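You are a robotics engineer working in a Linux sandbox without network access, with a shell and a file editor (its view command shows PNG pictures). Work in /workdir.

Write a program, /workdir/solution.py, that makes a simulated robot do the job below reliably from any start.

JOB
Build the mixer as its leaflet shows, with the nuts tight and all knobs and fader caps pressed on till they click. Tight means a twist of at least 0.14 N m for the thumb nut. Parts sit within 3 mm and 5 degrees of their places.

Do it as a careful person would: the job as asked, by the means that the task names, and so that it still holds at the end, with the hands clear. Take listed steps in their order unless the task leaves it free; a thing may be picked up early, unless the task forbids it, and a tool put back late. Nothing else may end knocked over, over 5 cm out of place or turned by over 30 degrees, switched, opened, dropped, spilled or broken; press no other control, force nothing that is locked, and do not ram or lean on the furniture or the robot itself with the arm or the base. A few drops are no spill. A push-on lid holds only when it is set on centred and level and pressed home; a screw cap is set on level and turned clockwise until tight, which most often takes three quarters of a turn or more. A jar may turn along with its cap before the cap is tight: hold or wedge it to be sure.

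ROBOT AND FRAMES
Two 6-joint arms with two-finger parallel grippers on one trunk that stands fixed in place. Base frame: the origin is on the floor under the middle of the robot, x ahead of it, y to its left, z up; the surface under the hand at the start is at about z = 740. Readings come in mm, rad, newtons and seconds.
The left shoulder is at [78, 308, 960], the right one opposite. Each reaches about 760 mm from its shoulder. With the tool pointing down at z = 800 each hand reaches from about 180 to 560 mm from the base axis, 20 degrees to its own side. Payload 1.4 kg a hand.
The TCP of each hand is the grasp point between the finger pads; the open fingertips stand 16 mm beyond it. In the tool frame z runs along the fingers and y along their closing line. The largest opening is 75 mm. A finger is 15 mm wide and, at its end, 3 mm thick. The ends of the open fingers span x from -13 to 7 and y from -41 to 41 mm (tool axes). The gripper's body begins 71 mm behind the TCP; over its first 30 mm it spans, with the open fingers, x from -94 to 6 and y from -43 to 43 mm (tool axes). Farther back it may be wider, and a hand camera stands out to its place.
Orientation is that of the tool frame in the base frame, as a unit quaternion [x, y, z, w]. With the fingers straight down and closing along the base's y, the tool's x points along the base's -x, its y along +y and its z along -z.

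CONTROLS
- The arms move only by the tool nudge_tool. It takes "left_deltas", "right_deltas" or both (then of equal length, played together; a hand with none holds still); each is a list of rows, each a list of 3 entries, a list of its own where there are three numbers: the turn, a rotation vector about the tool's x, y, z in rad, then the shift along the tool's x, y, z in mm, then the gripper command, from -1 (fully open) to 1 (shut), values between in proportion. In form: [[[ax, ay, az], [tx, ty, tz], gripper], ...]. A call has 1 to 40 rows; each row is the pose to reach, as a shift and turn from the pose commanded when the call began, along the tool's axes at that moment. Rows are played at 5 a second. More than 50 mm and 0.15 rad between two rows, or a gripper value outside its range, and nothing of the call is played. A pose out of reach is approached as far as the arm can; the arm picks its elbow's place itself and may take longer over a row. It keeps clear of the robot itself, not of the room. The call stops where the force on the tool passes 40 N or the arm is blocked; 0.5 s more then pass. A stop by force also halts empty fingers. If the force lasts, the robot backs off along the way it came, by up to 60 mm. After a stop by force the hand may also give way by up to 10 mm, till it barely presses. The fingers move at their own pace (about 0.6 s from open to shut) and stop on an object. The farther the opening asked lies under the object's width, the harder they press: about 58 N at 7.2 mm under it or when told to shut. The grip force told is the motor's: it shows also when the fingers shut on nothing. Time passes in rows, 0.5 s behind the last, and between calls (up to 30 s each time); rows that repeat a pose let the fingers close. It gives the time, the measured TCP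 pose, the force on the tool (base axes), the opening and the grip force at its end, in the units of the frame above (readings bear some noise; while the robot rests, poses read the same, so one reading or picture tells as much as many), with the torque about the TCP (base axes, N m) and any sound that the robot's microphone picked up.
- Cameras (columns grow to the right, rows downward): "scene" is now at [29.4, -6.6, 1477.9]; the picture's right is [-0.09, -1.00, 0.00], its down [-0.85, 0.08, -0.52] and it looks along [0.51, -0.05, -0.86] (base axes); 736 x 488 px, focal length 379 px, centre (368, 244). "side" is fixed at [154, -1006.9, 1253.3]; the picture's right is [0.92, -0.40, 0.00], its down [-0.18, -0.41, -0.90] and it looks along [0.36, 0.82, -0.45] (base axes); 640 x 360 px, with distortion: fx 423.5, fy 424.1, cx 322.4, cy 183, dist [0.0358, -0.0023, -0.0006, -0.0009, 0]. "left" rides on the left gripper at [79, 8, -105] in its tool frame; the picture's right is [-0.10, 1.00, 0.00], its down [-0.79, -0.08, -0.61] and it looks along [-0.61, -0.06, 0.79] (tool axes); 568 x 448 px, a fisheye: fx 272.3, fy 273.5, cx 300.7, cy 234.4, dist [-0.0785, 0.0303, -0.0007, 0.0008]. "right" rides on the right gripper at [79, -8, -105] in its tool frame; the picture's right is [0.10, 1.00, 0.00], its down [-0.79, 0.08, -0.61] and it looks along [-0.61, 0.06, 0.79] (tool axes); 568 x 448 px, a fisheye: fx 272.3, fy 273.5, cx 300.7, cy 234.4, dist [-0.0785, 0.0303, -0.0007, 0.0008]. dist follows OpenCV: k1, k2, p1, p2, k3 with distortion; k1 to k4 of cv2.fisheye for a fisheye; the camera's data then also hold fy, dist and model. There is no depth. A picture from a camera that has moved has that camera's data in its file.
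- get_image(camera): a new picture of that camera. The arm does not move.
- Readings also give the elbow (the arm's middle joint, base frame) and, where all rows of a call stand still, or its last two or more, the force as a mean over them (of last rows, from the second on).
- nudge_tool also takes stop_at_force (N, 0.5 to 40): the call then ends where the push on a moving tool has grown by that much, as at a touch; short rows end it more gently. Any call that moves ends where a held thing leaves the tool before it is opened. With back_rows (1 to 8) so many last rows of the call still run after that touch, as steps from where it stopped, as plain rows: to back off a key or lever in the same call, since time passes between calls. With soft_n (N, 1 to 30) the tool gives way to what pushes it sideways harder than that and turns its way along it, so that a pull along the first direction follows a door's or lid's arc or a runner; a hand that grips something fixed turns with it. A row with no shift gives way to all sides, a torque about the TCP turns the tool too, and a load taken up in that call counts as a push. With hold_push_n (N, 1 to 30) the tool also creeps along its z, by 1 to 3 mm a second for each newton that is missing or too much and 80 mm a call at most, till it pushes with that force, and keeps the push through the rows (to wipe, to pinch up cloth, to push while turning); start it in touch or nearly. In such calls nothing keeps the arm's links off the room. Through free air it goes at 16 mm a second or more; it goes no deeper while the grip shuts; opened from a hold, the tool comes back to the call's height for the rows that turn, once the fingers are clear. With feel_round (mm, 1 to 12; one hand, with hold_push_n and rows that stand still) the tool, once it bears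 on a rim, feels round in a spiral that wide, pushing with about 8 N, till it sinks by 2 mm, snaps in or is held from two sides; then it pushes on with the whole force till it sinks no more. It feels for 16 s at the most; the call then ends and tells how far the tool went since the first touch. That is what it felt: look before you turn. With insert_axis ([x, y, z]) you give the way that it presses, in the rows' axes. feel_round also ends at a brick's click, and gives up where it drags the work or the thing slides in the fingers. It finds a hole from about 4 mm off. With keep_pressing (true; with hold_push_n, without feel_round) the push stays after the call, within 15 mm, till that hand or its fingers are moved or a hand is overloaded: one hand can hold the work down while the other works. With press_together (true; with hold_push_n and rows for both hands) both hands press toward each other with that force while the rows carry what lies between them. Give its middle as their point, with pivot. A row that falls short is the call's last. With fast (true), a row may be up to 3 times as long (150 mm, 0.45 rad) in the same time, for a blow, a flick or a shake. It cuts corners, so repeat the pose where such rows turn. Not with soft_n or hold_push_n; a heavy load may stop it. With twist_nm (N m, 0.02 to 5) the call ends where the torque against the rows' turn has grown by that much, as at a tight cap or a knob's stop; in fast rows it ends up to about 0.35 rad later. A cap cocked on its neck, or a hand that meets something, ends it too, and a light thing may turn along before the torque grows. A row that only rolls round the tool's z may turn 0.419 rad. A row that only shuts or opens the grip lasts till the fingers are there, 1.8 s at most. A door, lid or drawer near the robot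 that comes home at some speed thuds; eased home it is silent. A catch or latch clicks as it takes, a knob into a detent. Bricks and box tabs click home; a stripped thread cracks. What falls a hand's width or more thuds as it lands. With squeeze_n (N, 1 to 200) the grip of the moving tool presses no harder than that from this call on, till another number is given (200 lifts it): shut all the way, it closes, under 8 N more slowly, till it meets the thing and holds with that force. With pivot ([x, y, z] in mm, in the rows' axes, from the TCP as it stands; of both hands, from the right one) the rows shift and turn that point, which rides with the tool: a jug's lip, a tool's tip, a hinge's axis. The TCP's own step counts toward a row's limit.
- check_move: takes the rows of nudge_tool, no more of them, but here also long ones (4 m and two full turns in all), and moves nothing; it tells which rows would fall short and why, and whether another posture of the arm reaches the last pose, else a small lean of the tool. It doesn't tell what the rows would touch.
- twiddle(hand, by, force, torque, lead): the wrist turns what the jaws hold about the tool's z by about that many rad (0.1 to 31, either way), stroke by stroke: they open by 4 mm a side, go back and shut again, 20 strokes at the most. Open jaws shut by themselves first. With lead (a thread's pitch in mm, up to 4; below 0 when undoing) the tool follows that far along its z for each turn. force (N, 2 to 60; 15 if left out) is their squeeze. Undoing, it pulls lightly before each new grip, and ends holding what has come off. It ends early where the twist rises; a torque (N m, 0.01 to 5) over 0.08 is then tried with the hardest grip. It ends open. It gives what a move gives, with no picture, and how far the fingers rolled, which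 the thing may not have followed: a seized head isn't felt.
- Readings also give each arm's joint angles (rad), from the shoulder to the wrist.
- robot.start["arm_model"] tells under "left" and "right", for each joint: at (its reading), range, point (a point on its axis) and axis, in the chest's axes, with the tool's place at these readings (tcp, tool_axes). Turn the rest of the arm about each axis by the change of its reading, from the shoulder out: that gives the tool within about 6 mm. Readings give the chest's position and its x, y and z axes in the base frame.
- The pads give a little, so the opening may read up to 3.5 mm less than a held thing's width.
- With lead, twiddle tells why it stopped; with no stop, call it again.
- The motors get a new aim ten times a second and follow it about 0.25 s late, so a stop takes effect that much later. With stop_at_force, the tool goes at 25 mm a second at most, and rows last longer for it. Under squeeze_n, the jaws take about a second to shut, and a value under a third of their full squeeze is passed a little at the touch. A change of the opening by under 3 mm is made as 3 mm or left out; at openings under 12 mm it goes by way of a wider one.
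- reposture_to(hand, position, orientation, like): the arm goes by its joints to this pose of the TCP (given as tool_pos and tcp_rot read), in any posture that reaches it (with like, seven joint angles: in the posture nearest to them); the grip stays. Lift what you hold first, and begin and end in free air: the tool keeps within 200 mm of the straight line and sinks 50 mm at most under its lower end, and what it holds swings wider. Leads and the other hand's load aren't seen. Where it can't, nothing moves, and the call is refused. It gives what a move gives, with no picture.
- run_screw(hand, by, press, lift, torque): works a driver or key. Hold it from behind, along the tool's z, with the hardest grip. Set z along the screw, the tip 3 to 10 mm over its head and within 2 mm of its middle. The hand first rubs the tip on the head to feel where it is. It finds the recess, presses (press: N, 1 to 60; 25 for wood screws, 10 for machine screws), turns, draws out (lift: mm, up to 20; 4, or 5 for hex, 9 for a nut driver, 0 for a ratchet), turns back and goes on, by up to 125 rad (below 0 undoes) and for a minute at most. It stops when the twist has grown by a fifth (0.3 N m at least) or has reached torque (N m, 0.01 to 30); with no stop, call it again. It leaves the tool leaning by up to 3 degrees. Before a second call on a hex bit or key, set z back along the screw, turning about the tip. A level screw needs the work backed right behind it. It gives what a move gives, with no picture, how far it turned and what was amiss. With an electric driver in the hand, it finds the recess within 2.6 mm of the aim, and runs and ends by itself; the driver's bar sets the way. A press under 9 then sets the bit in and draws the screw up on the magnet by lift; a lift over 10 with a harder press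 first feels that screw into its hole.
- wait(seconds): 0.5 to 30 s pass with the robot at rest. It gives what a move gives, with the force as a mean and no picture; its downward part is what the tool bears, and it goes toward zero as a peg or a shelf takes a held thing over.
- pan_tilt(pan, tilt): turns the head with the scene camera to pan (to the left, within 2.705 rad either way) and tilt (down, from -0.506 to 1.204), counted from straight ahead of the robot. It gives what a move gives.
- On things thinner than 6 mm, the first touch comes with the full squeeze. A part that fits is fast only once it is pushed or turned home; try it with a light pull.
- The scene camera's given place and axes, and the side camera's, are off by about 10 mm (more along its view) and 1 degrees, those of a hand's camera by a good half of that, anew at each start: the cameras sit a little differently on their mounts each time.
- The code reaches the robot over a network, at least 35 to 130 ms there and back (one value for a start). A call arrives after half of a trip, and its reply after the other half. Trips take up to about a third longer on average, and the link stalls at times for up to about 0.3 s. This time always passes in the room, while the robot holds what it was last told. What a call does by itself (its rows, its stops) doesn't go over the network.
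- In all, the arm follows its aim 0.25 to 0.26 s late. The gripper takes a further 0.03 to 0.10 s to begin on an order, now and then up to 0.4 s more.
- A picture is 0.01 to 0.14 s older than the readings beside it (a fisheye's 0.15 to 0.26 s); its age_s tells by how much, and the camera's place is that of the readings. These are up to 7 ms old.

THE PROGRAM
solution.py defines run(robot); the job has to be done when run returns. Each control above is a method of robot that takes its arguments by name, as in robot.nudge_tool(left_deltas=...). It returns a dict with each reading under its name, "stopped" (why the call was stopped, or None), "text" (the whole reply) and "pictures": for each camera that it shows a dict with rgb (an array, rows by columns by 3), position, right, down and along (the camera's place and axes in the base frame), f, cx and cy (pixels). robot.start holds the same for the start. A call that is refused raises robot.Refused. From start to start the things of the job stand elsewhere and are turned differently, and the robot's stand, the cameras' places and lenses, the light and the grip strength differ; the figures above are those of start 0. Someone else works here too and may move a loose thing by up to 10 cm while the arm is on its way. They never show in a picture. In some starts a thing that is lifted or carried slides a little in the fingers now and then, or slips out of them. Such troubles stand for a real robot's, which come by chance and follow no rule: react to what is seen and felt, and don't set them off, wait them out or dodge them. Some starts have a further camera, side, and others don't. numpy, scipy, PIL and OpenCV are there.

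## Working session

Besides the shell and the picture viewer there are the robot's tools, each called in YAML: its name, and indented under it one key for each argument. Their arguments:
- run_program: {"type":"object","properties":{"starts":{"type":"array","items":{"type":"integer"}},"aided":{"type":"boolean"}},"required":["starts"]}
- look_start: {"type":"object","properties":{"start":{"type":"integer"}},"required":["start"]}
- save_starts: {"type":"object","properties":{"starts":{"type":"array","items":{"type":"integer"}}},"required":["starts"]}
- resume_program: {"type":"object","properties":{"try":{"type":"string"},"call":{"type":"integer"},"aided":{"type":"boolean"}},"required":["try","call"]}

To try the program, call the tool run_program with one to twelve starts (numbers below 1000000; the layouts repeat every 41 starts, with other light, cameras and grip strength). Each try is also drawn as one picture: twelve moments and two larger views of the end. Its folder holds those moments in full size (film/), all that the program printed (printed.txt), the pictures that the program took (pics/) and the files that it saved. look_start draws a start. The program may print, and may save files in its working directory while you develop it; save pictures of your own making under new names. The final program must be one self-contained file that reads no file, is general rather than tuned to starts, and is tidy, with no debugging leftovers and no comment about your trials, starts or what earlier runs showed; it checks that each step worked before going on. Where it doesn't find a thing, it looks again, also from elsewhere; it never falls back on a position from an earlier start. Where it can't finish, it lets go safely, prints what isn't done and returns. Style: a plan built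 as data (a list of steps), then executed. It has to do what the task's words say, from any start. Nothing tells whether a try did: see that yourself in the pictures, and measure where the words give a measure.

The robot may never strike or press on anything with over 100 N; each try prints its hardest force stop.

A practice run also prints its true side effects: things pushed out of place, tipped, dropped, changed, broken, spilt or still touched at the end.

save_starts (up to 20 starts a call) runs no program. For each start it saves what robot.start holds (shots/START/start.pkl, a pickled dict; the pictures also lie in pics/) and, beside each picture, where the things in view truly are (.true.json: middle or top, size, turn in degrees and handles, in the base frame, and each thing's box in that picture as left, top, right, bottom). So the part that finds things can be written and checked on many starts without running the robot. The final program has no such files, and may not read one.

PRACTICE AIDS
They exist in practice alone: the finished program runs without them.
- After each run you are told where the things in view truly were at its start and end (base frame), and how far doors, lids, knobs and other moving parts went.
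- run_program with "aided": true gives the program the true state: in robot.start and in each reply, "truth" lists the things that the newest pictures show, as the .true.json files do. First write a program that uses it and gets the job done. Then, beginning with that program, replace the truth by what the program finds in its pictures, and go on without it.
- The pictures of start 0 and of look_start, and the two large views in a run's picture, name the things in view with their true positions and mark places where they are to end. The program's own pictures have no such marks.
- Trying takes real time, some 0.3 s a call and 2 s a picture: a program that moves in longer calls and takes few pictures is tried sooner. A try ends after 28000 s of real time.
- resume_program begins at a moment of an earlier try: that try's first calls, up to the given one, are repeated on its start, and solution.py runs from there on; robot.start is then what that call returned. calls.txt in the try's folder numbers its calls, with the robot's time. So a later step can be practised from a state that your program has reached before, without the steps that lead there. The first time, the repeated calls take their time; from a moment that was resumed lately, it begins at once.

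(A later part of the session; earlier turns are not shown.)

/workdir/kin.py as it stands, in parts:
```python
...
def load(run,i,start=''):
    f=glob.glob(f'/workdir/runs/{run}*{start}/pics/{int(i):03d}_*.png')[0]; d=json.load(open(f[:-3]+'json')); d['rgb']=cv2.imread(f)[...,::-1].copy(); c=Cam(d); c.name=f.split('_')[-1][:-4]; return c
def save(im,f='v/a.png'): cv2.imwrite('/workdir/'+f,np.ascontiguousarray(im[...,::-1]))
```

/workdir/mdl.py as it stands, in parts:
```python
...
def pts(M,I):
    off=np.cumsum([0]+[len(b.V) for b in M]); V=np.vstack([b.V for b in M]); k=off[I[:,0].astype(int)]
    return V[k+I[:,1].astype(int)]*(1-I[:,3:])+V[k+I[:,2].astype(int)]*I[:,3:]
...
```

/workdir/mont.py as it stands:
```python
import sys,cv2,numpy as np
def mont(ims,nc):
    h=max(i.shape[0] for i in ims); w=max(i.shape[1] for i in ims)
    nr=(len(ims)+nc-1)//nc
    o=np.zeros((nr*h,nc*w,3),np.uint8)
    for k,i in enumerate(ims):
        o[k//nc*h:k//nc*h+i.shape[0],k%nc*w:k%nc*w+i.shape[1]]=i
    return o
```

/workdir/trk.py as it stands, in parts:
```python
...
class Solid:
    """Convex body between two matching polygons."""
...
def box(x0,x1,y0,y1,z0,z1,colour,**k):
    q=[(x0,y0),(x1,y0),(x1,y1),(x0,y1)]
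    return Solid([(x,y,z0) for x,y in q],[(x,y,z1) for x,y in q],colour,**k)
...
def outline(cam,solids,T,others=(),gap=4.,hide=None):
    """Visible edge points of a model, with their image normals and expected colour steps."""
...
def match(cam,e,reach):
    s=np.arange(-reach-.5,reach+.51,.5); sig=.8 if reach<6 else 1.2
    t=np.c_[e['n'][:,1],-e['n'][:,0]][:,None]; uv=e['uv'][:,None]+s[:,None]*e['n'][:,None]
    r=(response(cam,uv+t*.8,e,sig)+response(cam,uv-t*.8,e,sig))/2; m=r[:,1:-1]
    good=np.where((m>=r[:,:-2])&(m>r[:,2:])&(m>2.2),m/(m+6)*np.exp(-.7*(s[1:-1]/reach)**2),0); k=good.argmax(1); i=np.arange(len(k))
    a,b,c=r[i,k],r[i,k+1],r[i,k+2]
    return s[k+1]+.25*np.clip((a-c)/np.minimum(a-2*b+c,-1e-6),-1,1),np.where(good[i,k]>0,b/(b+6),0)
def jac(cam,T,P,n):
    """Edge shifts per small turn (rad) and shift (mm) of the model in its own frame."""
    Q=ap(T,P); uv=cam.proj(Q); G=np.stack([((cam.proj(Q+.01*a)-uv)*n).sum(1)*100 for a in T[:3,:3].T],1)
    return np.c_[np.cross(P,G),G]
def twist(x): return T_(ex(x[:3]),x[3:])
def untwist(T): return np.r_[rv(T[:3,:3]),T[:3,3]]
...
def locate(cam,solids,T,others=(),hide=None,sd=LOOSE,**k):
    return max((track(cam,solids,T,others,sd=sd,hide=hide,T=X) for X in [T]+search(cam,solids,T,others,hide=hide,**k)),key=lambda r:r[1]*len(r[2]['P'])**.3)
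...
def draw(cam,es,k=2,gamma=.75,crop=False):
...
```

```bash
cd /workdir; cat trk.py; cat mdl.py; cat show.py ids.sh truth.py; ls runs
```

```text
from kin import *
from scipy.ndimage import map_coordinates
ANY=(-1,-1,-1)
TABLE=(112,130,145)
class Solid:
    """Convex body between two matching polygons."""
    def __init__(s,lower,upper,colour,track=True,side=None,flat=False):
        s.V=np.vstack([lower,upper]).astype(float); n=len(lower); i=np.arange(n); j=(i+1)%n; V=s.V
        s.mid=V.mean(0); s.rad=np.linalg.norm(V-s.mid,axis=1).max()
        N=np.vstack([np.cross(V[j+n]-V[i],V[i+n]-V[j]),np.cross(V[1]-V[0],V[2]-V[1]),np.cross(V[n+1]-V[n],V[n+2]-V[n+1])])
        C=np.vstack([(V[i]+V[j]+V[i+n]+V[j+n])/4,V[:n].mean(0),V[n:].mean(0)])
        N=N/np.linalg.norm(N,axis=1)[:,None]; N*=np.sign(((C-s.mid)*N).sum(1))[:,None]
        s.N,s.D=N,(N*C).sum(1)
        s.E=np.vstack([np.c_[i+n,j+n,i,0*i+n+1],np.c_[i,j,i,0*i+n],np.c_[j,j+n,i,j]])
        if flat: s.E=s.E[:n]
        s.sharp=(N[s.E[:,2]]*N[s.E[:,3]]).sum(1)<.6
        colour=np.array(colour,float); side=colour*.62 if side is None else np.array(side,float)
        s.col=np.where((N[:,2]>.6)[:,None]|flat,colour,side); s.track=track
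def box(x0,x1,y0,y1,z0,z1,colour,**k):
    q=[(x0,y0),(x1,y0),(x1,y1),(x0,y1)]
    return Solid([(x,y,z0) for x,y in q],[(x,y,z1) for x,y in q],colour,**k)
def cyl(x,y,r,z0,z1,colour,r1=None,n=16,**k):
    a=np.arange(n)*2*np.pi/n; c=np.c_[np.cos(a),np.sin(a)]*(2/(1+np.cos(np.pi/n)))
    return Solid(np.c_[c*r+(x,y),np.full(n,z0)],np.c_[c*(r1 or r)+(x,y),np.full(n,z1)],colour,**k)
OPP=np.array([[.4,.55,.25],[.95,-1.05,.1],[.45,.45,-.9]])
def cast(scene,rays):
    """scene: list of (solids, pose in camera). Gives colour and identity of what each ray meets."""
    depth=np.full(len(rays),np.inf); col=np.full((len(rays),3),-1.); who=np.full(len(rays),-1); k=0
    for solids,T in scene:
        o=-T[:3,3]@T[:3,:3]; d=rays@T[:3,:3]
        for b in solids:
            v=b.mid-o; L=v@v-b.rad**2
            idx=np.nonzero(d@v>np.sqrt(L))[0] if L>0 else np.arange(len(d))
            if len(idx):
                den=d[idx]@b.N.T; t=(b.D-b.N@o)/np.where(abs(den)<1e-9,1e-9,den)
                tin=np.where(den<=-1e-9,t,-np.inf); f=tin.argmax(1); t0=tin.max(1); t1=np.where(den>-1e-9,t,np.inf).min(1)
                ok=(t0<t1)&(t0>0)&(t0<depth[idx]); idx=idx[ok]; depth[idx]=t0[ok]; col[idx]=b.col[f[ok]]; who[idx]=k
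            k+=1
    return col,who,depth
def usable(cam,uv,m=5):
    h,w=cam.rgb.shape[:2]; ok=(uv[...,0]>m)&(uv[...,0]<w-1-m)&(uv[...,1]>m)&(uv[...,1]<h-1-m)
    if cam.k is not None: ok&=np.linalg.norm((uv-cam.c)/cam.f,axis=-1)<1.0
    return ok
def outline(cam,solids,T,others=(),gap=4.,hide=None):
    """Visible edge points of a model, with their image normals and expected colour steps."""
    o=-T[:3,3]@T[:3,:3]; P=[];U=[];I=[]
    for k,b in enumerate(solids):
        if not b.track: continue
        fr=b.N@o>b.D; a,c=fr[b.E[:,2]],fr[b.E[:,3]]; e=b.E[(a!=c)|(a&c&b.sharp)]
        if not len(e): continue
        A,B=b.V[e[:,0]],b.V[e[:,1]]; px=np.linalg.norm(cam.proj(ap(T,A))-cam.proj(ap(T,B)),axis=1)
        n=np.minimum(np.floor(px/gap+(np.arange(len(e))*.618+.5)%1),40).astype(int); r=np.repeat(np.arange(len(e)),n)
        f=(np.arange(len(r))-np.repeat(np.cumsum(n)-n,n)+.5)/n[r]
        P.append(A[r]+f[:,None]*(B-A)[r]); U.append((B-A)[r]); I.append(np.c_[0*r+k,e[r,0],e[r,1],f])
    P,U,I=np.vstack(P),np.vstack(U),np.vstack(I); U/=np.linalg.norm(U,axis=1)[:,None]
    uv=cam.proj(ap(T,P)); t=cam.proj(ap(T,P+.1*U))-uv; t/=np.linalg.norm(t,axis=1)[:,None]+1e-12; nr=np.c_[-t[:,1],t[:,0]]
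    ok=usable(cam,uv)
    if hide is not None: ok[ok]=~hide[uv[ok,1].round().astype(int),uv[ok,0].round().astype(int)]
    P,I,uv,nr=P[ok],I[ok],uv[ok],nr[ok]; n=len(P)
    col,who,dep=cast([(solids,T),*others],cam.ray(np.vstack([uv+.6*nr,uv-.6*nr])))
    rng=np.linalg.norm(ap(T,P),axis=1)
    own=(who[:n]==I[:,0])|(who[n:]==I[:,0]); own&=np.minimum(np.where(who[:n]==I[:,0],1e9,dep[:n]),np.where(who[n:]==I[:,0],1e9,dep[n:]))>rng-6
    wild=(col[:n,0]<0)|(col[n:,0]<0); d=(col[:n]-col[n:])@OPP.T; size=np.linalg.norm(d,axis=1)
    ok=own&(wild|(size>22))&~((col[:n,0]<0)&(col[n:,0]<0)&(who[:n]==who[n:]))
    d=np.where(wild[:,None],0,d/(size[:,None]+1e-9))
    return dict(P=P[ok],uv=uv[ok],n=nr[ok],d=d[ok],I=I[ok])
def gradients(cam,sigma):
    if not hasattr(cam,'cache'): cam.cache={}
    if sigma not in cam.cache:
        im=cv2.GaussianBlur(cam.rgb.astype(np.float32),(0,0),sigma)
        level=cv2.GaussianBlur(im.mean(2),(0,0),3)[...,None]; im=im@OPP.T.astype(np.float32); g=(130/(level+30))**.7*sigma/8
        cam.cache[sigma]=cv2.Sobel(im,cv2.CV_32F,1,0)*g,cv2.Sobel(im,cv2.CV_32F,0,1)*g
    return cam.cache[sigma]
def response(cam,uv,e,sigma):
    """How well the picture at uv (points by offsets by 2) shows each point's edge."""
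    uv=uv.astype(np.float32); gx,gy=(cv2.remap(g,uv[...,0],uv[...,1],cv2.INTER_CUBIC if sigma<1 else cv2.INTER_LINEAR) for g in gradients(cam,sigma))
    nx,ny=e['n'][:,0,None,None].astype(np.float32),e['n'][:,1,None,None].astype(np.float32); gn=gx*nx+gy*ny; gt=gy*nx-gx*ny
    size=np.linalg.norm(gn,axis=-1); wild=~e['d'].any(1)
    r=np.where(wild[:,None],.7*size,(gn*e['d'][:,None].astype(np.float32)).sum(-1))
    return np.maximum(r,0)*np.clip(r/(np.hypot(size,1.5*np.linalg.norm(gt,axis=-1))+1e-3),0,1)
def match(cam,e,reach):
    s=np.arange(-reach-.5,reach+.51,.5); sig=.8 if reach<6 else 1.2
    t=np.c_[e['n'][:,1],-e['n'][:,0]][:,None]; uv=e['uv'][:,None]+s[:,None]*e['n'][:,None]
    r=(response(cam,uv+t*.8,e,sig)+response(cam,uv-t*.8,e,sig))/2; m=r[:,1:-1]
    good=np.where((m>=r[:,:-2])&(m>r[:,2:])&(m>2.2),m/(m+6)*np.exp(-.7*(s[1:-1]/reach)**2),0); k=good.argmax(1); i=np.arange(len(k))
    a,b,c=r[i,k],r[i,k+1],r[i,k+2]
    return s[k+1]+.25*np.clip((a-c)/np.minimum(a-2*b+c,-1e-6),-1,1),np.where(good[i,k]>0,b/(b+6),0)
def jac(cam,T,P,n):
    """Edge shifts per small turn (rad) and shift (mm) of the model in its own frame."""
    Q=ap(T,P); uv=cam.proj(Q); G=np.stack([((cam.proj(Q+.01*a)-uv)*n).sum(1)*100 for a in T[:3,:3].T],1)
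    return np.c_[np.cross(P,G),G]
def twist(x): return T_(ex(x[:3]),x[3:])
def untwist(T): return np.r_[rv(T[:3,:3]),T[:3,3]]
LOOSE=np.array([.2,.2,.2,50,50,50])
def track(cam,solids,T0,others=(),reaches=(10,6,4,2.5,2),sd=LOOSE,hide=None,gap=4.,T=None):
    T=T0 if T is None else T; W=np.diag(1/np.asarray(sd,float)**2)
    for reach in reaches:
        e=outline(cam,solids,T,others,gap,hide)
        if len(e['P'])<8: return T,0,e
        off,w0=match(cam,e,reach); A=jac(cam,T,e['P'],e['n']); x=np.zeros(6); x0=untwist(inv(T0)@T)
        for c in np.geomspace(reach*1.3,max(reach*.4,1.3),6):
            w=w0*np.clip(1-((off-A@x)/c)**2,0,1)**2/(reach*.35)**2; H=A.T@(A*w[:,None])+W
            x=np.linalg.solve(H,A.T@(w*off)-W@x0)
        T=T@twist(x)
    e['res']=off-A@x; e['w']=w0; e['off']=off; e['H']=H
    return T,float(np.mean((w0>0)&(abs(e['res'])<1))),e
def search(cam,solids,T,others=(),shift=40,roll=6,zoom=.08,hide=None,keep=3):
    """Poses near T whose outlines fit best when slid, turned and scaled in the picture."""
    e=outline(cam,solids,T,others,7.,hide); n=len(e['P'])
    if n<8: return [T]
    pick=np.random.default_rng(0).permutation(n)[:300]; e={k:v[pick] for k,v in e.items()}; n=len(pick)
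    c=e['uv'].mean(0); rel=e['uv']-c; far=np.linalg.norm(rel,axis=1).max(); step=2.5
    m=int(shift/step)+1; pad=int(far*np.hypot(np.radians(roll),zoom)/step)+2; g=np.arange(-m-pad,m+pad+1)*step
    G=np.stack(np.meshgrid(g,g),-1).reshape(-1,2); r=response(cam,e['uv'][:,None]+G,e,1.6).reshape(n,len(g),len(g)); r=r/(r+6)
    win=np.lib.stride_tricks.sliding_window_view(r,(2*m+1,2*m+1),axis=(1,2)); found=[]
    for a in np.radians(np.linspace(-roll,roll,2*int(np.radians(roll)*far/4)+1)) if np.radians(roll)*far>=4 else [0]:
        for k in np.linspace(1-zoom,1+zoom,2*int(zoom*far/4)+1) if zoom*far>=4 else [1]:
            q=k*rel@np.array([[np.cos(a),np.sin(a)],[-np.sin(a),np.cos(a)]]); o=np.round((q-rel)/step).astype(int)+pad
            S=win[np.arange(n),o[:,1],o[:,0]].sum(0); i,j=np.unravel_index(S.argmax(),S.shape)
            found.append((S[i,j],c+q+step*np.array([j-m,i-m])))
    out=[]; taken=[]
    for _,uv in sorted(found,key=lambda f:-f[0]):
        if any(np.linalg.norm(uv-u,axis=1).mean()<5 for u in taken): continue
        taken.append(uv); X=T; W=np.diag(1/np.array([.01,.01,.05,30,30,30])**2)
        for _ in range(3):
            A=np.vstack([jac(cam,X,e['P'],np.tile(a,(n,1))) for a in np.eye(2)]); X=X@twist(np.linalg.solve(A.T@A/n+W,A.T@(uv-cam.proj(ap(X,e['P']))).T.ravel()/n))
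        out.append(X)
        if len(out)==keep: break
    return out
def locate(cam,solids,T,others=(),hide=None,sd=LOOSE,**k):
    return max((track(cam,solids,T,others,sd=sd,hide=hide,T=X) for X in [T]+search(cam,solids,T,others,hide=hide,**k)),key=lambda r:r[1]*len(r[2]['P'])**.3)
def table(T): return ([box(-900,900,-900,900,-20,0,TABLE,track=False)],T)
def draw(cam,es,k=2,gamma=.75,crop=False):
    im=cv2.resize((255*(cam.rgb/255.)**gamma).astype(np.uint8),None,fx=k,fy=k,interpolation=cv2.INTER_CUBIC)
    for e in es:
        good=(e['w']>0)&(abs(e['res'])<1) if 'res' in e else np.ones(len(e['uv']),bool)
        for p,g in zip(e['uv'],good): cv2.circle(im,tuple(np.round((p+.5)*k-.5).astype(int)),1 if k>1.4 else 0,(0,255,255) if g else (255,0,255),-1)
    if crop:
        uv=np.vstack([e['uv'] for e in es]); a=np.maximum((uv.min(0)-10)*k,0).astype(int); b=((uv.max(0)+10)*k).astype(int); im=im[a[1]:b[1],a[0]:b[0]]
    return np.ascontiguousarray(im[::-1,::-1] if cam.k is not None else im)
from trk import *
CREAM=(225,215,190); DARK=(48,48,50); GREEN=(35,105,55); RED=(175,50,40); WOOD=(125,85,60); PINE=(195,150,100); TEAL=(65,120,125)
COLS=(-69,-23,23,69)
PP=dict(t=1.5,x1=69,x2=23,yg=52,yt=14,ym=-36,r=4.35,sw=2.7,s0=-66,s1=-10,cx=111,cy=76,cr=3.4,l1=64,l2=74,lw=3.1,lh=1.6,ly=23.1,lp=5.83)
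def plate(p=PP):
    t=p['t']; m=[box(-125,125,-90,90,0,t,CREAM,side=CREAM)]; H=(85,100,110); f=dict(flat=True)
    for x in (-p['x1'],-p['x2'],p['x2']):
        m+=[cyl(x,p[y],p['r'],t,t+.02,H,**f) for y in('yg','yt')]+[box(x-p['sw'],x+p['sw'],p['s0'],p['s1'],t,t+.02,H,**f)]
    m+=[cyl(p['x1'],p[y],p['r'],t,t+.02,H,**f) for y in('yg','ym')]
    m+=[cyl(a*p['cx'],b*p['cy'],p['cr'],t,t+.02,H,**f) for a in(-1,1) for b in(-1,1)]
    for i in range(6):
        y=p['ly']-i*p['lp']
        m+=[box(p[x]-p['lw'],p[x]+p['lw'],y-p['lh'],y+p['lh'],t,t+.02,[(170,60,50),(200,160,60),(75,130,70)][min(i,2)],**f) for x in('l1','l2')]
    for x in(-111,111):
        m+=[cyl(x,y,5,t,30,ANY,side=ANY,track=False,n=6) for y in(-32,32)]+[box(x-4,x+4,-36,36,27,35,ANY,side=ANY,track=False)]
    return m
CP=dict(zf=6.03,h=46.99,hc=46.15,wx=126.74,wy=89.53,tw=3.64,tx=4.81,cx=137.12,cy=90.70,x1=69.00,x2=23.02,b0=2.94,b1=6.43,by0=-29.62,by1=29.67,bh=4.74,g0=4.55,g1=7.80,gy0=71.68,gy1=86.08,gh=40.28,sx=111.00,sy=75.70,sr=5.50,sh=46.78,st=57.98,str=1.92)
def case(p=CP):
    ix,iy,zf=p['wx']-p['tx'],p['wy']-p['tw'],p['zf']; m=[box(-ix,ix,-iy,iy,0,zf,GREEN)]
    for a in(-1,1):
        m+=[box(-p['wx'],p['wx'],a*iy,a*p['wy'],0,p['h'],(80,80,82),side=DARK),box(a*ix,a*p['wx'],-iy,iy,0,p['h'],(80,80,82),side=DARK),box(a*p['wx'],a*p['cx'],-p['cy'],p['cy'],0,p['hc'],WOOD)]
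        for b in(-1,1):
            m+=[cyl(a*p['sx'],b*p['sy'],p['sr'],zf,p['sh'],(170,170,170),side=ANY,n=6,track=False),cyl(a*p['sx'],b*p['sy'],p['str'],p['sh'],p['st'],ANY,side=ANY,n=8)]
        for x in(-p['x1'],-p['x2'],p['x2'],p['x1']):
            main=x>50
            m.append(box(x+a*p['b0'],x+a*p['b1'],p['by0'],p['by1'],zf,zf+p['bh'],RED if main else (40,40,40)))
            for b in(-1,1): m.append(box(x+a*p['g0'],x+a*p['g1'],b*p['gy0'],b*p['gy1'],zf,p['gh'],RED if main else (200,195,175)))
    return m
GROUND=[box(-900,900,-900,900,-20,0,TABLE,track=False)]
def pts(M,I):
    off=np.cumsum([0]+[len(b.V) for b in M]); V=np.vstack([b.V for b in M]); k=off[I[:,0].astype(int)]
    return V[k+I[:,1].astype(int)]*(1-I[:,3:])+V[k+I[:,2].astype(int)]*I[:,3:]
def refine(build,p,free,views,reaches=(4,3,3,2.5,2,2),sdp=3.):
    """views: list of dicts cam,T,hide,others,(sd),(arg)"""
    p=dict(p)
    for reach in reaches:
        S=np.eye(len(free))/sdp**2; g=np.zeros(len(free)); qs=[]; memo={}
        for v in views:
            a=v.get('arg',())
            if a not in memo: memo[a]=build(p,*a),[build({**p,k:p[k]+.05},*a) for k in free]
            M,Ms=memo[a]
            v['T'],q,e=track(v['cam'],M,v['T'],v.get('others',()),(reach,reach),hide=v.get('hide'),sd=v.get('sd',LOOSE)); v['e']=e; v['q']=q; qs.append(q)
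            if 'res' not in e: continue
            A=jac(v['cam'],v['T'],e['P'],e['n']); B=np.stack([((pts(m,e['I'])-e['P'])/.05*A[:,3:]).sum(1) for m in Ms],1)
            w=e['w']*np.clip(1-(e['res']/reach)**2,0,1)**2; Hi=np.linalg.inv(A.T@(A*w[:,None])+np.diag(1/np.asarray(v.get('sd',LOOSE))**2)); C=B.T@(A*w[:,None])
            S+=B.T@(B*w[:,None])-C@Hi@C.T; g+=B.T@(w*e['res'])-C@Hi@(A.T@(w*e['res']))
        d=np.linalg.solve(S,g)
        for k,x in zip(free,d): p[k]+=x
        print('q',np.mean(qs).round(3),'step',abs(d).max().round(2))
    sd=np.sqrt(np.diag(np.linalg.inv(S)))
    print('dict('+','.join(f'{k}={v:.2f}' for k,v in p.items())+')'); print({k:round(float(s),2) for k,s in zip(free,sd) if s>.15})
    return p
import sys,cv2,glob
from mont import mont
# show.py run scale ncols ids...
run=glob.glob(f'runs/{sys.argv[1]}*')[0]; s=float(sys.argv[2]); nc=int(sys.argv[3]); ims=[]
for i in sys.argv[4:]:
    f=glob.glob(f'{run}/pics/{int(i):03d}_*.png')[0]
    im=cv2.imread(f)
    if 'left' in f or 'right' in f: im=im[::-1,::-1]
    im=cv2.resize(im,None,fx=s,fy=s,interpolation=cv2.INTER_CUBIC)
    cv2.putText(im,i,(5,20),0,.7,(0,255,255),2); ims.append(im)
cv2.imwrite('v/a.png',mont(ims,nc))
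ls runs/$1/pics/*$2*.png | xargs -n1 basename | cut -c1-3 | grep -v 000 | tr '\n' ' '
import json,glob,numpy as np
def things(s):
    th={}
    for f in glob.glob(f'shots/{s}/pics/*.true.json'):
        for t in json.load(open(f))['things']: th[(t['name'],tuple(t['centre']))]=t
    return list(th.values())
003_start1
004_start1
005_start10
005_start7
006_start12
006_start24
007_start24
008_start24
```

View /workdir/start0/pics/000_scene.png

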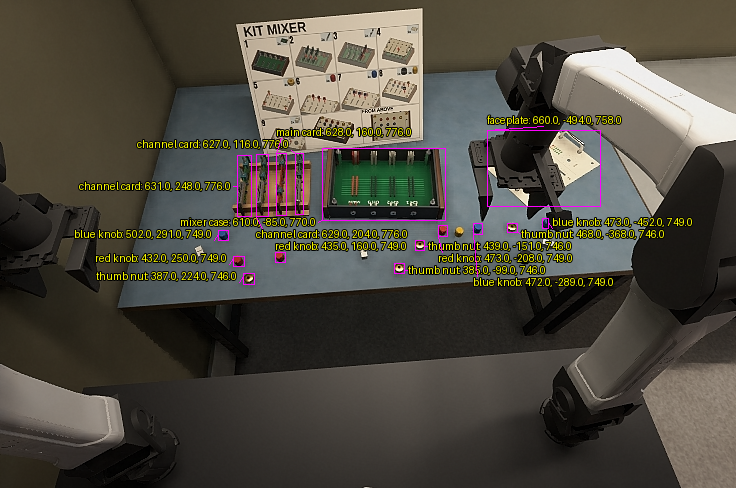

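```bash
cd /workdir; cat > t5.py <<'E'
from mdl import *
import pickle
# nominal mount from the start pictures
for h in('left','right'):
    Ts=[]
    for s in range(25):
        st=pickle.load(open(f'shots/{s}/start.pkl','rb')); c=Cam(st['pictures'][h]); T=T_(Ro.from_quat(st[h+'_tcp_rot']).as_matrix(),st[h+'_tool_pos']); Ts.append(inv(T)@c.T)
    Ts=np.array(Ts); R=Ro.from_matrix(Ts[:,:3,:3]); print(h,Ts[:,:3,3].mean(0),Ts[:,:3,3].std(0),R.mean().as_rotvec().round(4).tolist(),np.degrees((R*R.mean().inv()).as_rotvec()).std(0))
    print([ (round(p['f']),round(p['cx']),round(p['cy'])) for p in [pickle.load(open(f'shots/{s}/start.pkl','rb'))['pictures'][h] for s in range(6)]])
st=pickle.load(open(f'shots/0/start.pkl','rb')); k=Kin(st,'left')
for z in(750,800,850):
  for tilt in(0,10.6,20,30,40):
    out=[]
    for r in range(380,720,5):
        q=k.ik(T_(ori(tilt,0),(60+r,300,z)))
        if q is not None: out.append((r,q[2]))
    out=np.array(out); print(z,tilt,[int(np.interp(-e,-out[:,1],out[:,0])) for e in(1.2,1.0,.8,.7,.5)],out[-1])
E
python t5.py; python show.py 008 1.3 2 3 8 12 15
```

```text
left [  79.18    7.74 -103.66] [0.38 0.31 0.34] [-0.4968, -0.5474, 1.6012] [0.06 0.05 0.06]
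[(272, 301, 234), (272, 301, 234), (272, 301, 234), (272, 301, 234), (272, 301, 234), (272, 301, 234)]
right [  79.26   -7.81 -105.13] [0.71 0.61 0.38] [-0.533, -0.4838, 1.4151] [0.07 0.06 0.06]
[(272, 301, 234), (272, 301, 234), (272, 301, 234), (272, 301, 234), (272, 301, 234), (272, 301, 234)]
750 0 [432, 454, 471, 477, 486] [490.     0.39]
750 10.6 [477, 499, 515, 522, 531] [535.     0.37]
750 20 [517, 539, 555, 562, 571] [575.     0.37]
750 30 [559, 581, 597, 604, 613] [615.     0.45]
750 40 [598, 620, 636, 643, 652] [655.     0.42]
800 0 [426, 448, 465, 472, 481] [485.     0.36]
800 10.6 [471, 492, 509, 516, 525] [530.     0.31]
800 20 [511, 533, 550, 556, 565] [570.     0.35]
800 30 [554, 576, 593, 599, 608] [610.     0.47]
800 40 [595, 617, 634, 640, 650] [650.    0.5]
850 0 [415, 437, 454, 461, 470] [470.     0.53]
850 10.6 [458, 481, 498, 505, 514] [515.    0.5]
850 20 [499, 522, 539, 546, 555] [560.    0.3]
850 30 [543, 566, 583, 590, 599] [600.     0.49]
850 40 [587, 609, 626, 632, 641] [645.    0.4]
```

View /workdir/v/a.png

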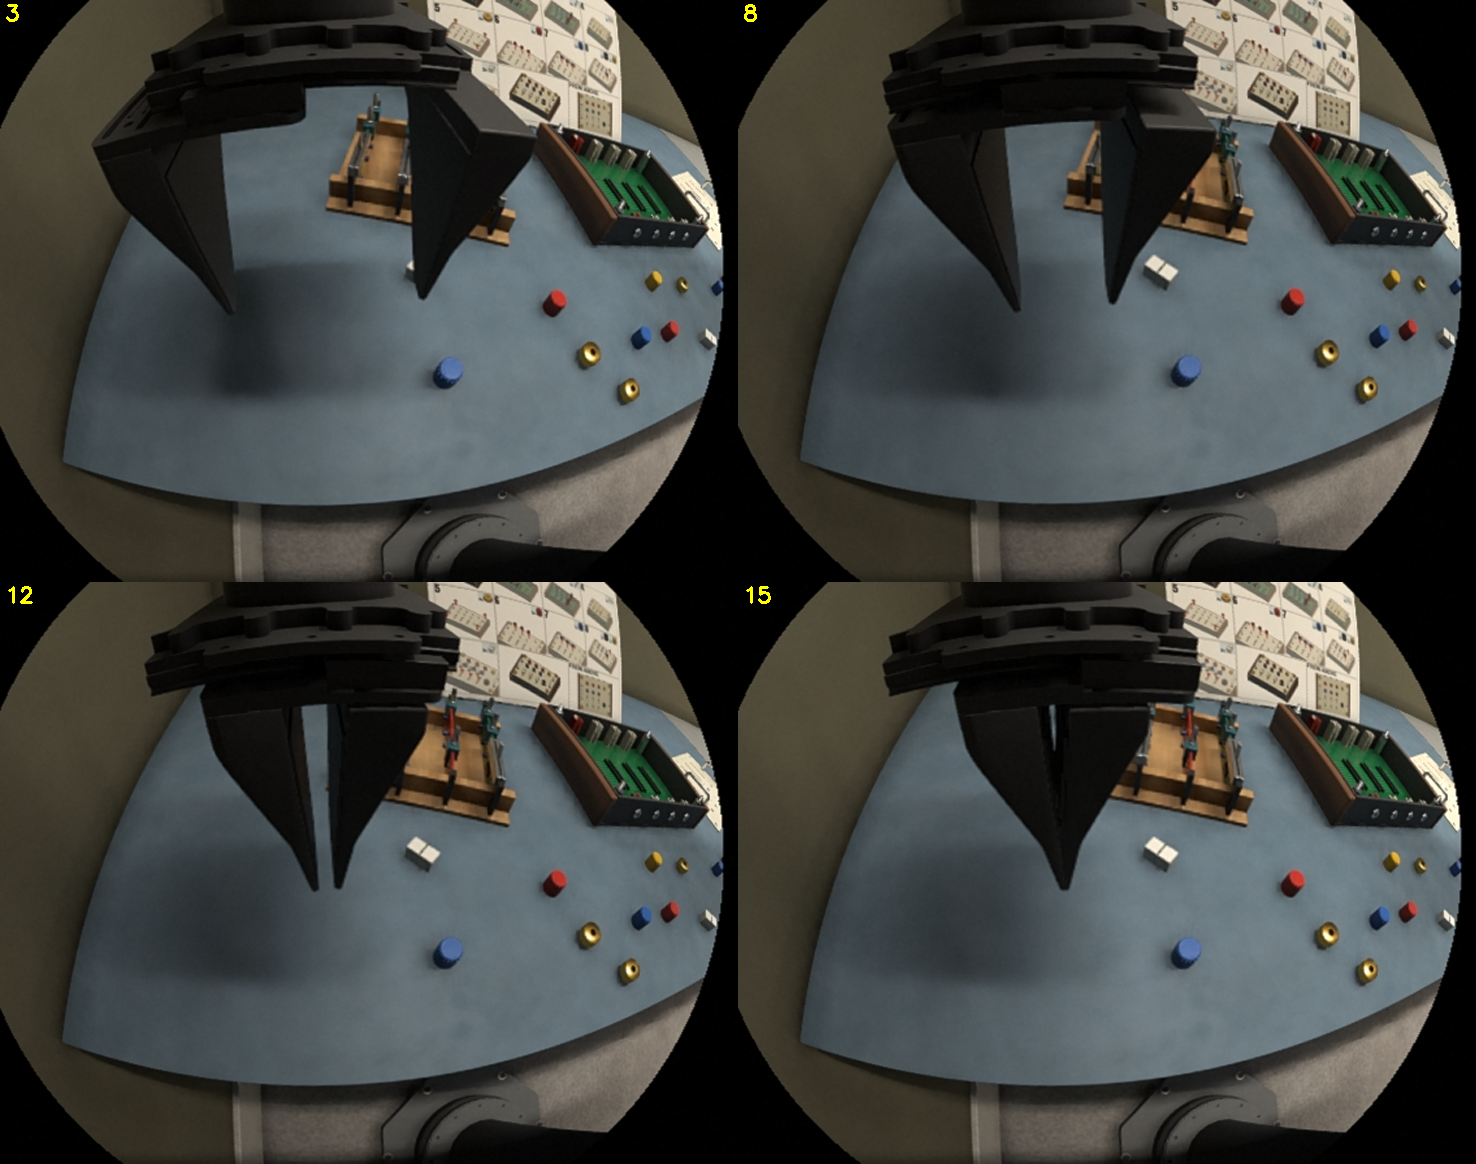

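```bash
cd /workdir; cat >> mdl.py <<'E'
MOUNT={'left':T_(ex([-0.4968,-0.5474,1.6012]),(79.2,7.8,-105)),'right':T_(ex([-0.533,-0.4838,1.4151]),(79.2,-7.8,-105))}
FP=dict(z0=16,a0=-3,b0=3,t0=2.5,z1=-3,a1=-13,b1=4,t1=6.5,g1=0,z2=-48,a2=-45,b2=4,t2=26,g2=1,z3=-70,a3=-60,b3=4,t3=26,g3=2,g0=0)
def fingers(p,w):
    m=[]
    for s in(-1,1):
        ring=[[(p[f'a{i}'],s*(w/2+p[f'g{i}']),p[f'z{i}']),(p[f'b{i}'],s*(w/2+p[f'g{i}']),p[f'z{i}']),(p[f'b{i}'],s*(w/2+p[f't{i}']),p[f'z{i}']),(p[f'a{i}']*.3+p[f'b{i}']*.7,s*(w/2+p[f't{i}']),p[f'z{i}'])] for i in range(4)]
        m+=[Solid(ring[i+1],ring[i],(30,30,32),side=(30,30,32),track=i<2) for i in range(3)]
    return m
SKY=([box(-5e3,5e3,-5e3,5e3,900,910,(120,125,130),side=(120,125,130),track=False)],np.eye(4))
E
cat > t5.py <<'E'
from mdl import *
from mont import mont
ims=[]
for h,ids in(('left',(3,10)),('right',(21,28))):
  for i,w in zip(ids,(75,17)):
    c=load('008',i); M=fingers(FP,w); T=inv(MOUNT[h]); e=outline(c,M,T,[SKY]); im=draw(c,[e],3); ims.append(im[250:900,150:1400])
save(cv2.resize(mont(ims,2),None,fx=.7,fy=.7,interpolation=cv2.INTER_AREA))
E
python t5.py; grep -o '"left_opening": [0-9.]*\|"right_opening": [0-9.]*' runs/008_start24/log.jsonl | uniq | sort | uniq -c | head -30
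```

```text
      1 "left_opening": 0.0
      1 "left_opening": 17.0
      1 "left_opening": 34.9
      1 "left_opening": 55.0
      1 "left_opening": 6.1
     33 "left_opening": 74.9
      1 "right_opening": 0.0
      1 "right_opening": 17.0
      1 "right_opening": 34.9
      1 "right_opening": 55.0
      1 "right_opening": 6.1
     33 "right_opening": 74.9
```

View /workdir/v/a.png

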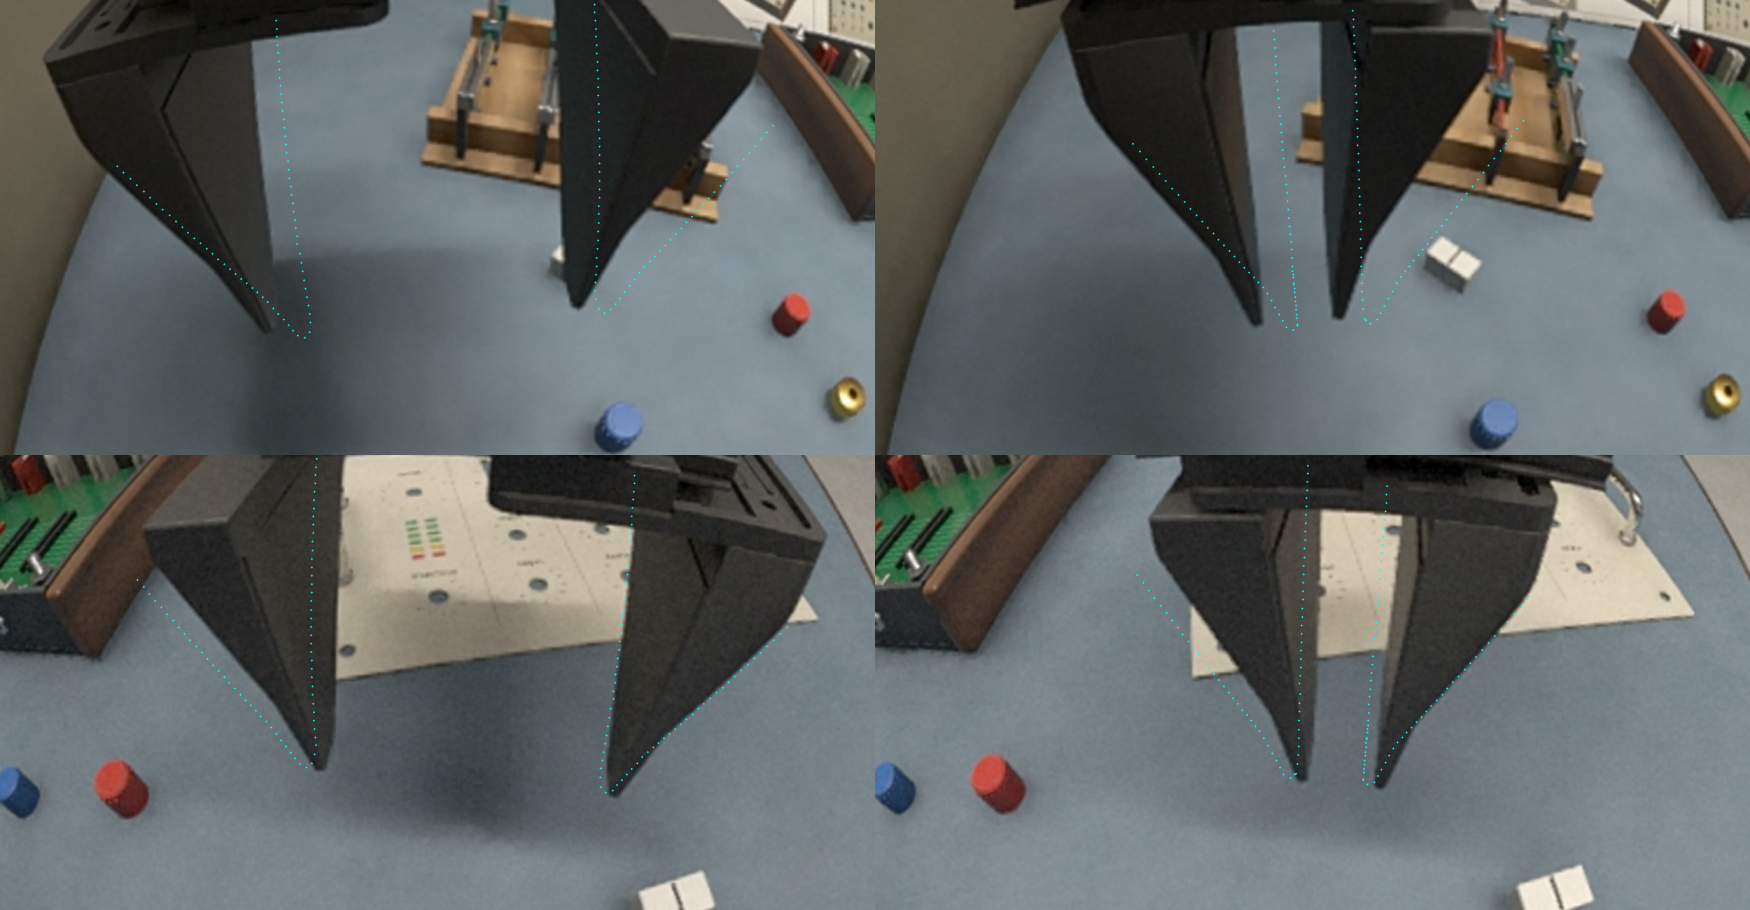

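```bash
cd /workdir; cat >> mdl.py <<'E'
def bundle(build,p,free,groups,reaches=(5,4,3,3,2.5,2,2),sdp=3.,quiet=False):
    """groups: dicts T0,T,sd,views=[(cam,arg,others,hide,A)] ; pose in camera = A@T"""
    p0=dict(p); p=dict(p)
    for reach in reaches:
        S=np.eye(len(free))/sdp**2; g=-np.array([p[k]-p0[k] for k in free])/sdp**2; qs=[]; memo={}; back=[]
        for G in groups:
            W=np.diag(1/np.asarray(G['sd'])**2); H=W.copy(); h=-W@untwist(inv(G['T0'])@G['T']); C=np.zeros((len(free),6)); G['es']=[]
            for cam,a,others,hide,A_ in G['views']:
                if a not in memo: memo[a]=build(p,*a),[build({**p,k:p[k]+.05},*a) for k in free]
                M,Ms=memo[a]; T=A_@G['T']; e=outline(cam,M,T,others,3.,hide); G['es'].append(e)
                off,w=match(cam,e,reach); e['res']=off; e['w']=w; qs.append(np.mean((w>0)&(abs(off)<1))); w=w*np.clip(1-(off/reach/1.1)**2,0,1)**2
                A=jac(cam,T,e['P'],e['n']); B=np.stack([((pts(m,e['I'])-e['P'])/.05*A[:,3:]).sum(1) for m in Ms],1)
                H+=A.T@(A*w[:,None]); h+=A.T@(w*off); C+=B.T@(A*w[:,None]); S+=B.T@(B*w[:,None]); g+=B.T@(w*off)
            Hi=np.linalg.inv(H); S-=C@Hi@C.T; g-=C@Hi@h; back.append((Hi,h,C))
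        d=np.linalg.solve(S,g)
        for k,x in zip(free,d): p[k]+=x
        for G,(Hi,h,C) in zip(groups,back): G['T']=G['T']@twist(Hi@(h-C.T@d))
        if not quiet: print('q',np.mean(qs).round(3),'step',abs(d).max().round(2))
    sd=np.sqrt(np.diag(np.linalg.inv(S)))
    print('dict('+','.join(f'{k}={v:.2f}' for k,v in p.items())+')'); print({k:round(float(s),2) for k,s in zip(free,sd) if s>.3})
    return p
E
cat > t5.py <<'E'
from mdl import *
from mont import mont
import pickle
p=dict(FP); p.update(t0=2,t1=5.5,t2=24,z1=-2)
SD=np.array([.008,.008,.008,4,4,4]); I=np.eye(4); gs=[]
for h,ids in(('left',(3,5,8,10,12)),('right',(21,23,25,28,30))):
    gs.append(dict(T0=inv(MOUNT[h]),sd=SD,views=[(load('008',i),(w,),[SKY],None,I) for i,w in zip(ids,(74.9,55,34.9,17,6.1))]))
for s in range(24):
    st=pickle.load(open(f'shots/{s}/start.pkl','rb'))
    for h in('left','right'): gs.append(dict(T0=inv(MOUNT[h]),sd=SD,views=[(Cam(st['pictures'][h]),(74.9,),[SKY],None,I)]))
for it in range(2):
    for G in gs:
        c,a,o,_,_=G['views'][0]; G['T'],G['q'],e=locate(c,fingers(p,*a),G['T0'],o,sd=SD,shift=25,roll=0,zoom=.07)
    print(np.array([G['q'] for G in gs]))
    p=bundle(fingers,p,[k for k in p if k not in('z0','g0','z3','a3','b3','t3','g3','z2')],[G for G in gs if G['q']>.45 or len(G['views'])>1],sdp=5)
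X=np.array([untwist(inv(G['T0'])@G['T']) for G in gs]); X[:,:3]*=57.3; print(X.mean(0),X.std(0))
ims=[draw(gs[g]['views'][i][0],[gs[g]['es'][i]],3)[250:900,150:1400] for g in(0,1) for i in(0,3)]
save(cv2.resize(mont(ims,2),None,fx=.6,fy=.6,interpolation=cv2.INTER_AREA))
E
time python t5.py
```

```text
[0.66 0.68 0.56 0.61 0.55 0.66 0.65 0.59 0.7  0.62 0.66 0.6  0.68 0.62 0.69 0.68 0.62 0.62 0.68 0.6  0.59 0.65 0.67 0.64 0.69 0.61 0.63 0.7  0.62 0.59 0.7
 0.58 0.63 0.63 0.56 0.61 0.6  0.63 0.65 0.66 0.67 0.67 0.66 0.62 0.6  0.62 0.71 0.71 0.66 0.66]
q 0.608 step 13.69
q 0.77 step 5.21
q 0.808 step 1.49
q 0.836 step 2.31
q 0.85 step 1.83
q 0.85 step 1.34
q 0.855 step 1.16
dict(z0=16.00,a0=-4.11,b0=7.37,t0=2.71,z1=-6.83,a1=-21.51,b1=6.13,t1=7.29,g1=-0.04,z2=-48.00,a2=-66.15,b2=7.47,t2=22.82,g2=4.30,z3=-70.00,a3=-60.00,b3=4.00,t3=26.00,g3=2.00,g0=0.00)
{'a0': 0.57, 'b0': 0.55, 'a1': 0.59, 'b1': 0.56, 'a2': 0.73, 'b2': 0.58}
[0.81 0.9  0.84 0.8  0.82 0.84 0.88 0.82 0.89 0.84 0.87 0.87 0.9  0.82 0.9  0.82 0.86 0.84 0.9  0.85 0.81 0.84 0.84 0.84 0.9  0.85 0.83 0.86 0.83 0.84 0.91
 0.82 0.88 0.87 0.81 0.85 0.81 0.81 0.89 0.88 0.89 0.86 0.9  0.86 0.84 0.82 0.88 0.85 0.88 0.86]
q 0.854 step 1.34
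q 0.857 step 0.55
q 0.857 step 0.4
q 0.854 step 0.31
q 0.855 step 0.29
q 0.856 step 0.49
q 0.859 step 0.38
dict(z0=16.00,a0=-4.66,b0=7.17,t0=2.62,z1=-8.86,a1=-24.78,b1=6.50,t1=7.37,g1=0.34,z2=-48.00,a2=-65.84,b2=7.18,t2=22.90,g2=4.15,z3=-70.00,a3=-60.00,b3=4.00,t3=26.00,g3=2.00,g0=0.00)
{'a0': 0.56, 'b0': 0.55, 'a1': 0.59, 'b1': 0.56, 'a2': 0.75, 'b2': 0.58}
[ 0.25  0.02  0.12 -0.05 -0.95 -2.25] [0.32 0.21 0.28 5.56 4.49 5.68]
real	0m13.478s
user	0m12.654s
sys	0m1.001s
```

View /workdir/v/a.png

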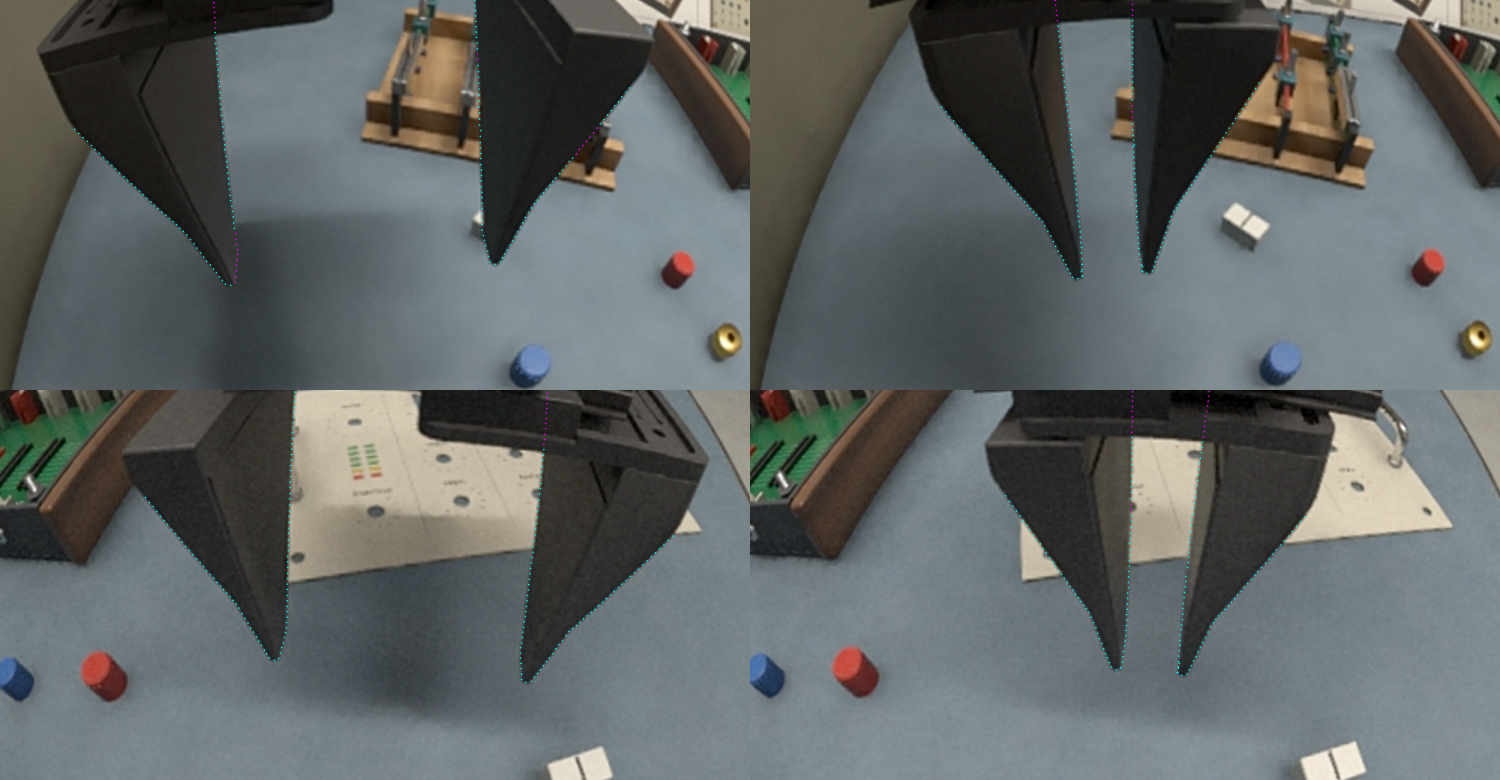

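```bash
cd /workdir; sed -i 's/^FP=.*/FP=dict(z0=16.00,a0=-4.66,b0=7.17,t0=2.62,z1=-8.86,a1=-24.78,b1=6.50,t1=7.37,g1=0.34,z2=-48.00,a2=-65.84,b2=7.18,t2=22.90,g2=4.15,z3=-70.00,a3=-80.00,b3=7.00,t3=24.00,g3=4.00,g0=0.00)/' mdl.py; sh ids.sh 006_start12 left; echo; sh ids.sh 006_start24 left; echo; python show.py 006_start12 .62 5 $(sh ids.sh 006_start12 left | cut -d' ' -f1-15)
```

```text
007 012 016 021 026 030 035 039 044 048 053 058 062 067 071 076 081 085 090 094 099 104 108 113 117 122 127 131 
007 012 016 021 026 030 035 039 044 048 053 058 062 067 071 076 081 085 090 094 099 104 108 113 117 122 126 131 
```

View /workdir/v/a.png

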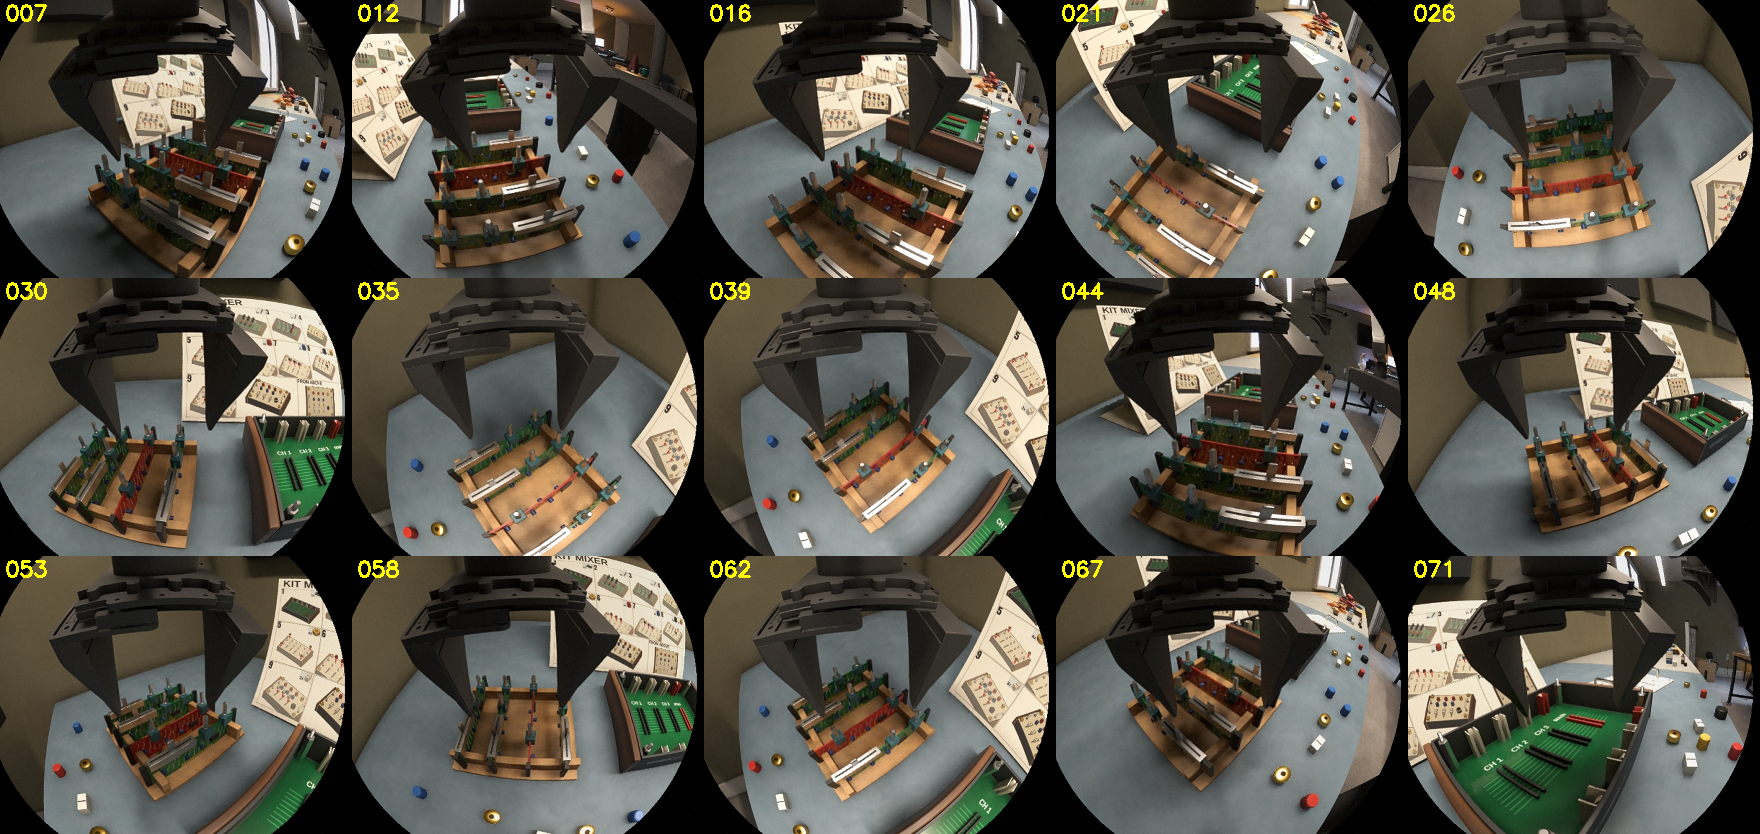

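```bash
cd /workdir; cat > t6.py <<'E'
from mdl import *
from mont import mont
def cr(i,x0,y0,x1,y1,k=3.2,run='006',st='start12'):
    im=load(run,i,st).rgb[::-1,::-1][y0:y1,x0:x1]; im=(255*(im/255.)**.7).astype(np.uint8)
    return cv2.resize(im,None,fx=k,fy=k,interpolation=cv2.INTER_CUBIC)
save(mont([cr(12,110,225,390,440),cr(44,110,220,390,448),cr(58,130,190,410,380),cr(16,130,230,430,448,3)],2))
E
python t6.py
```

```text
(no output)
```

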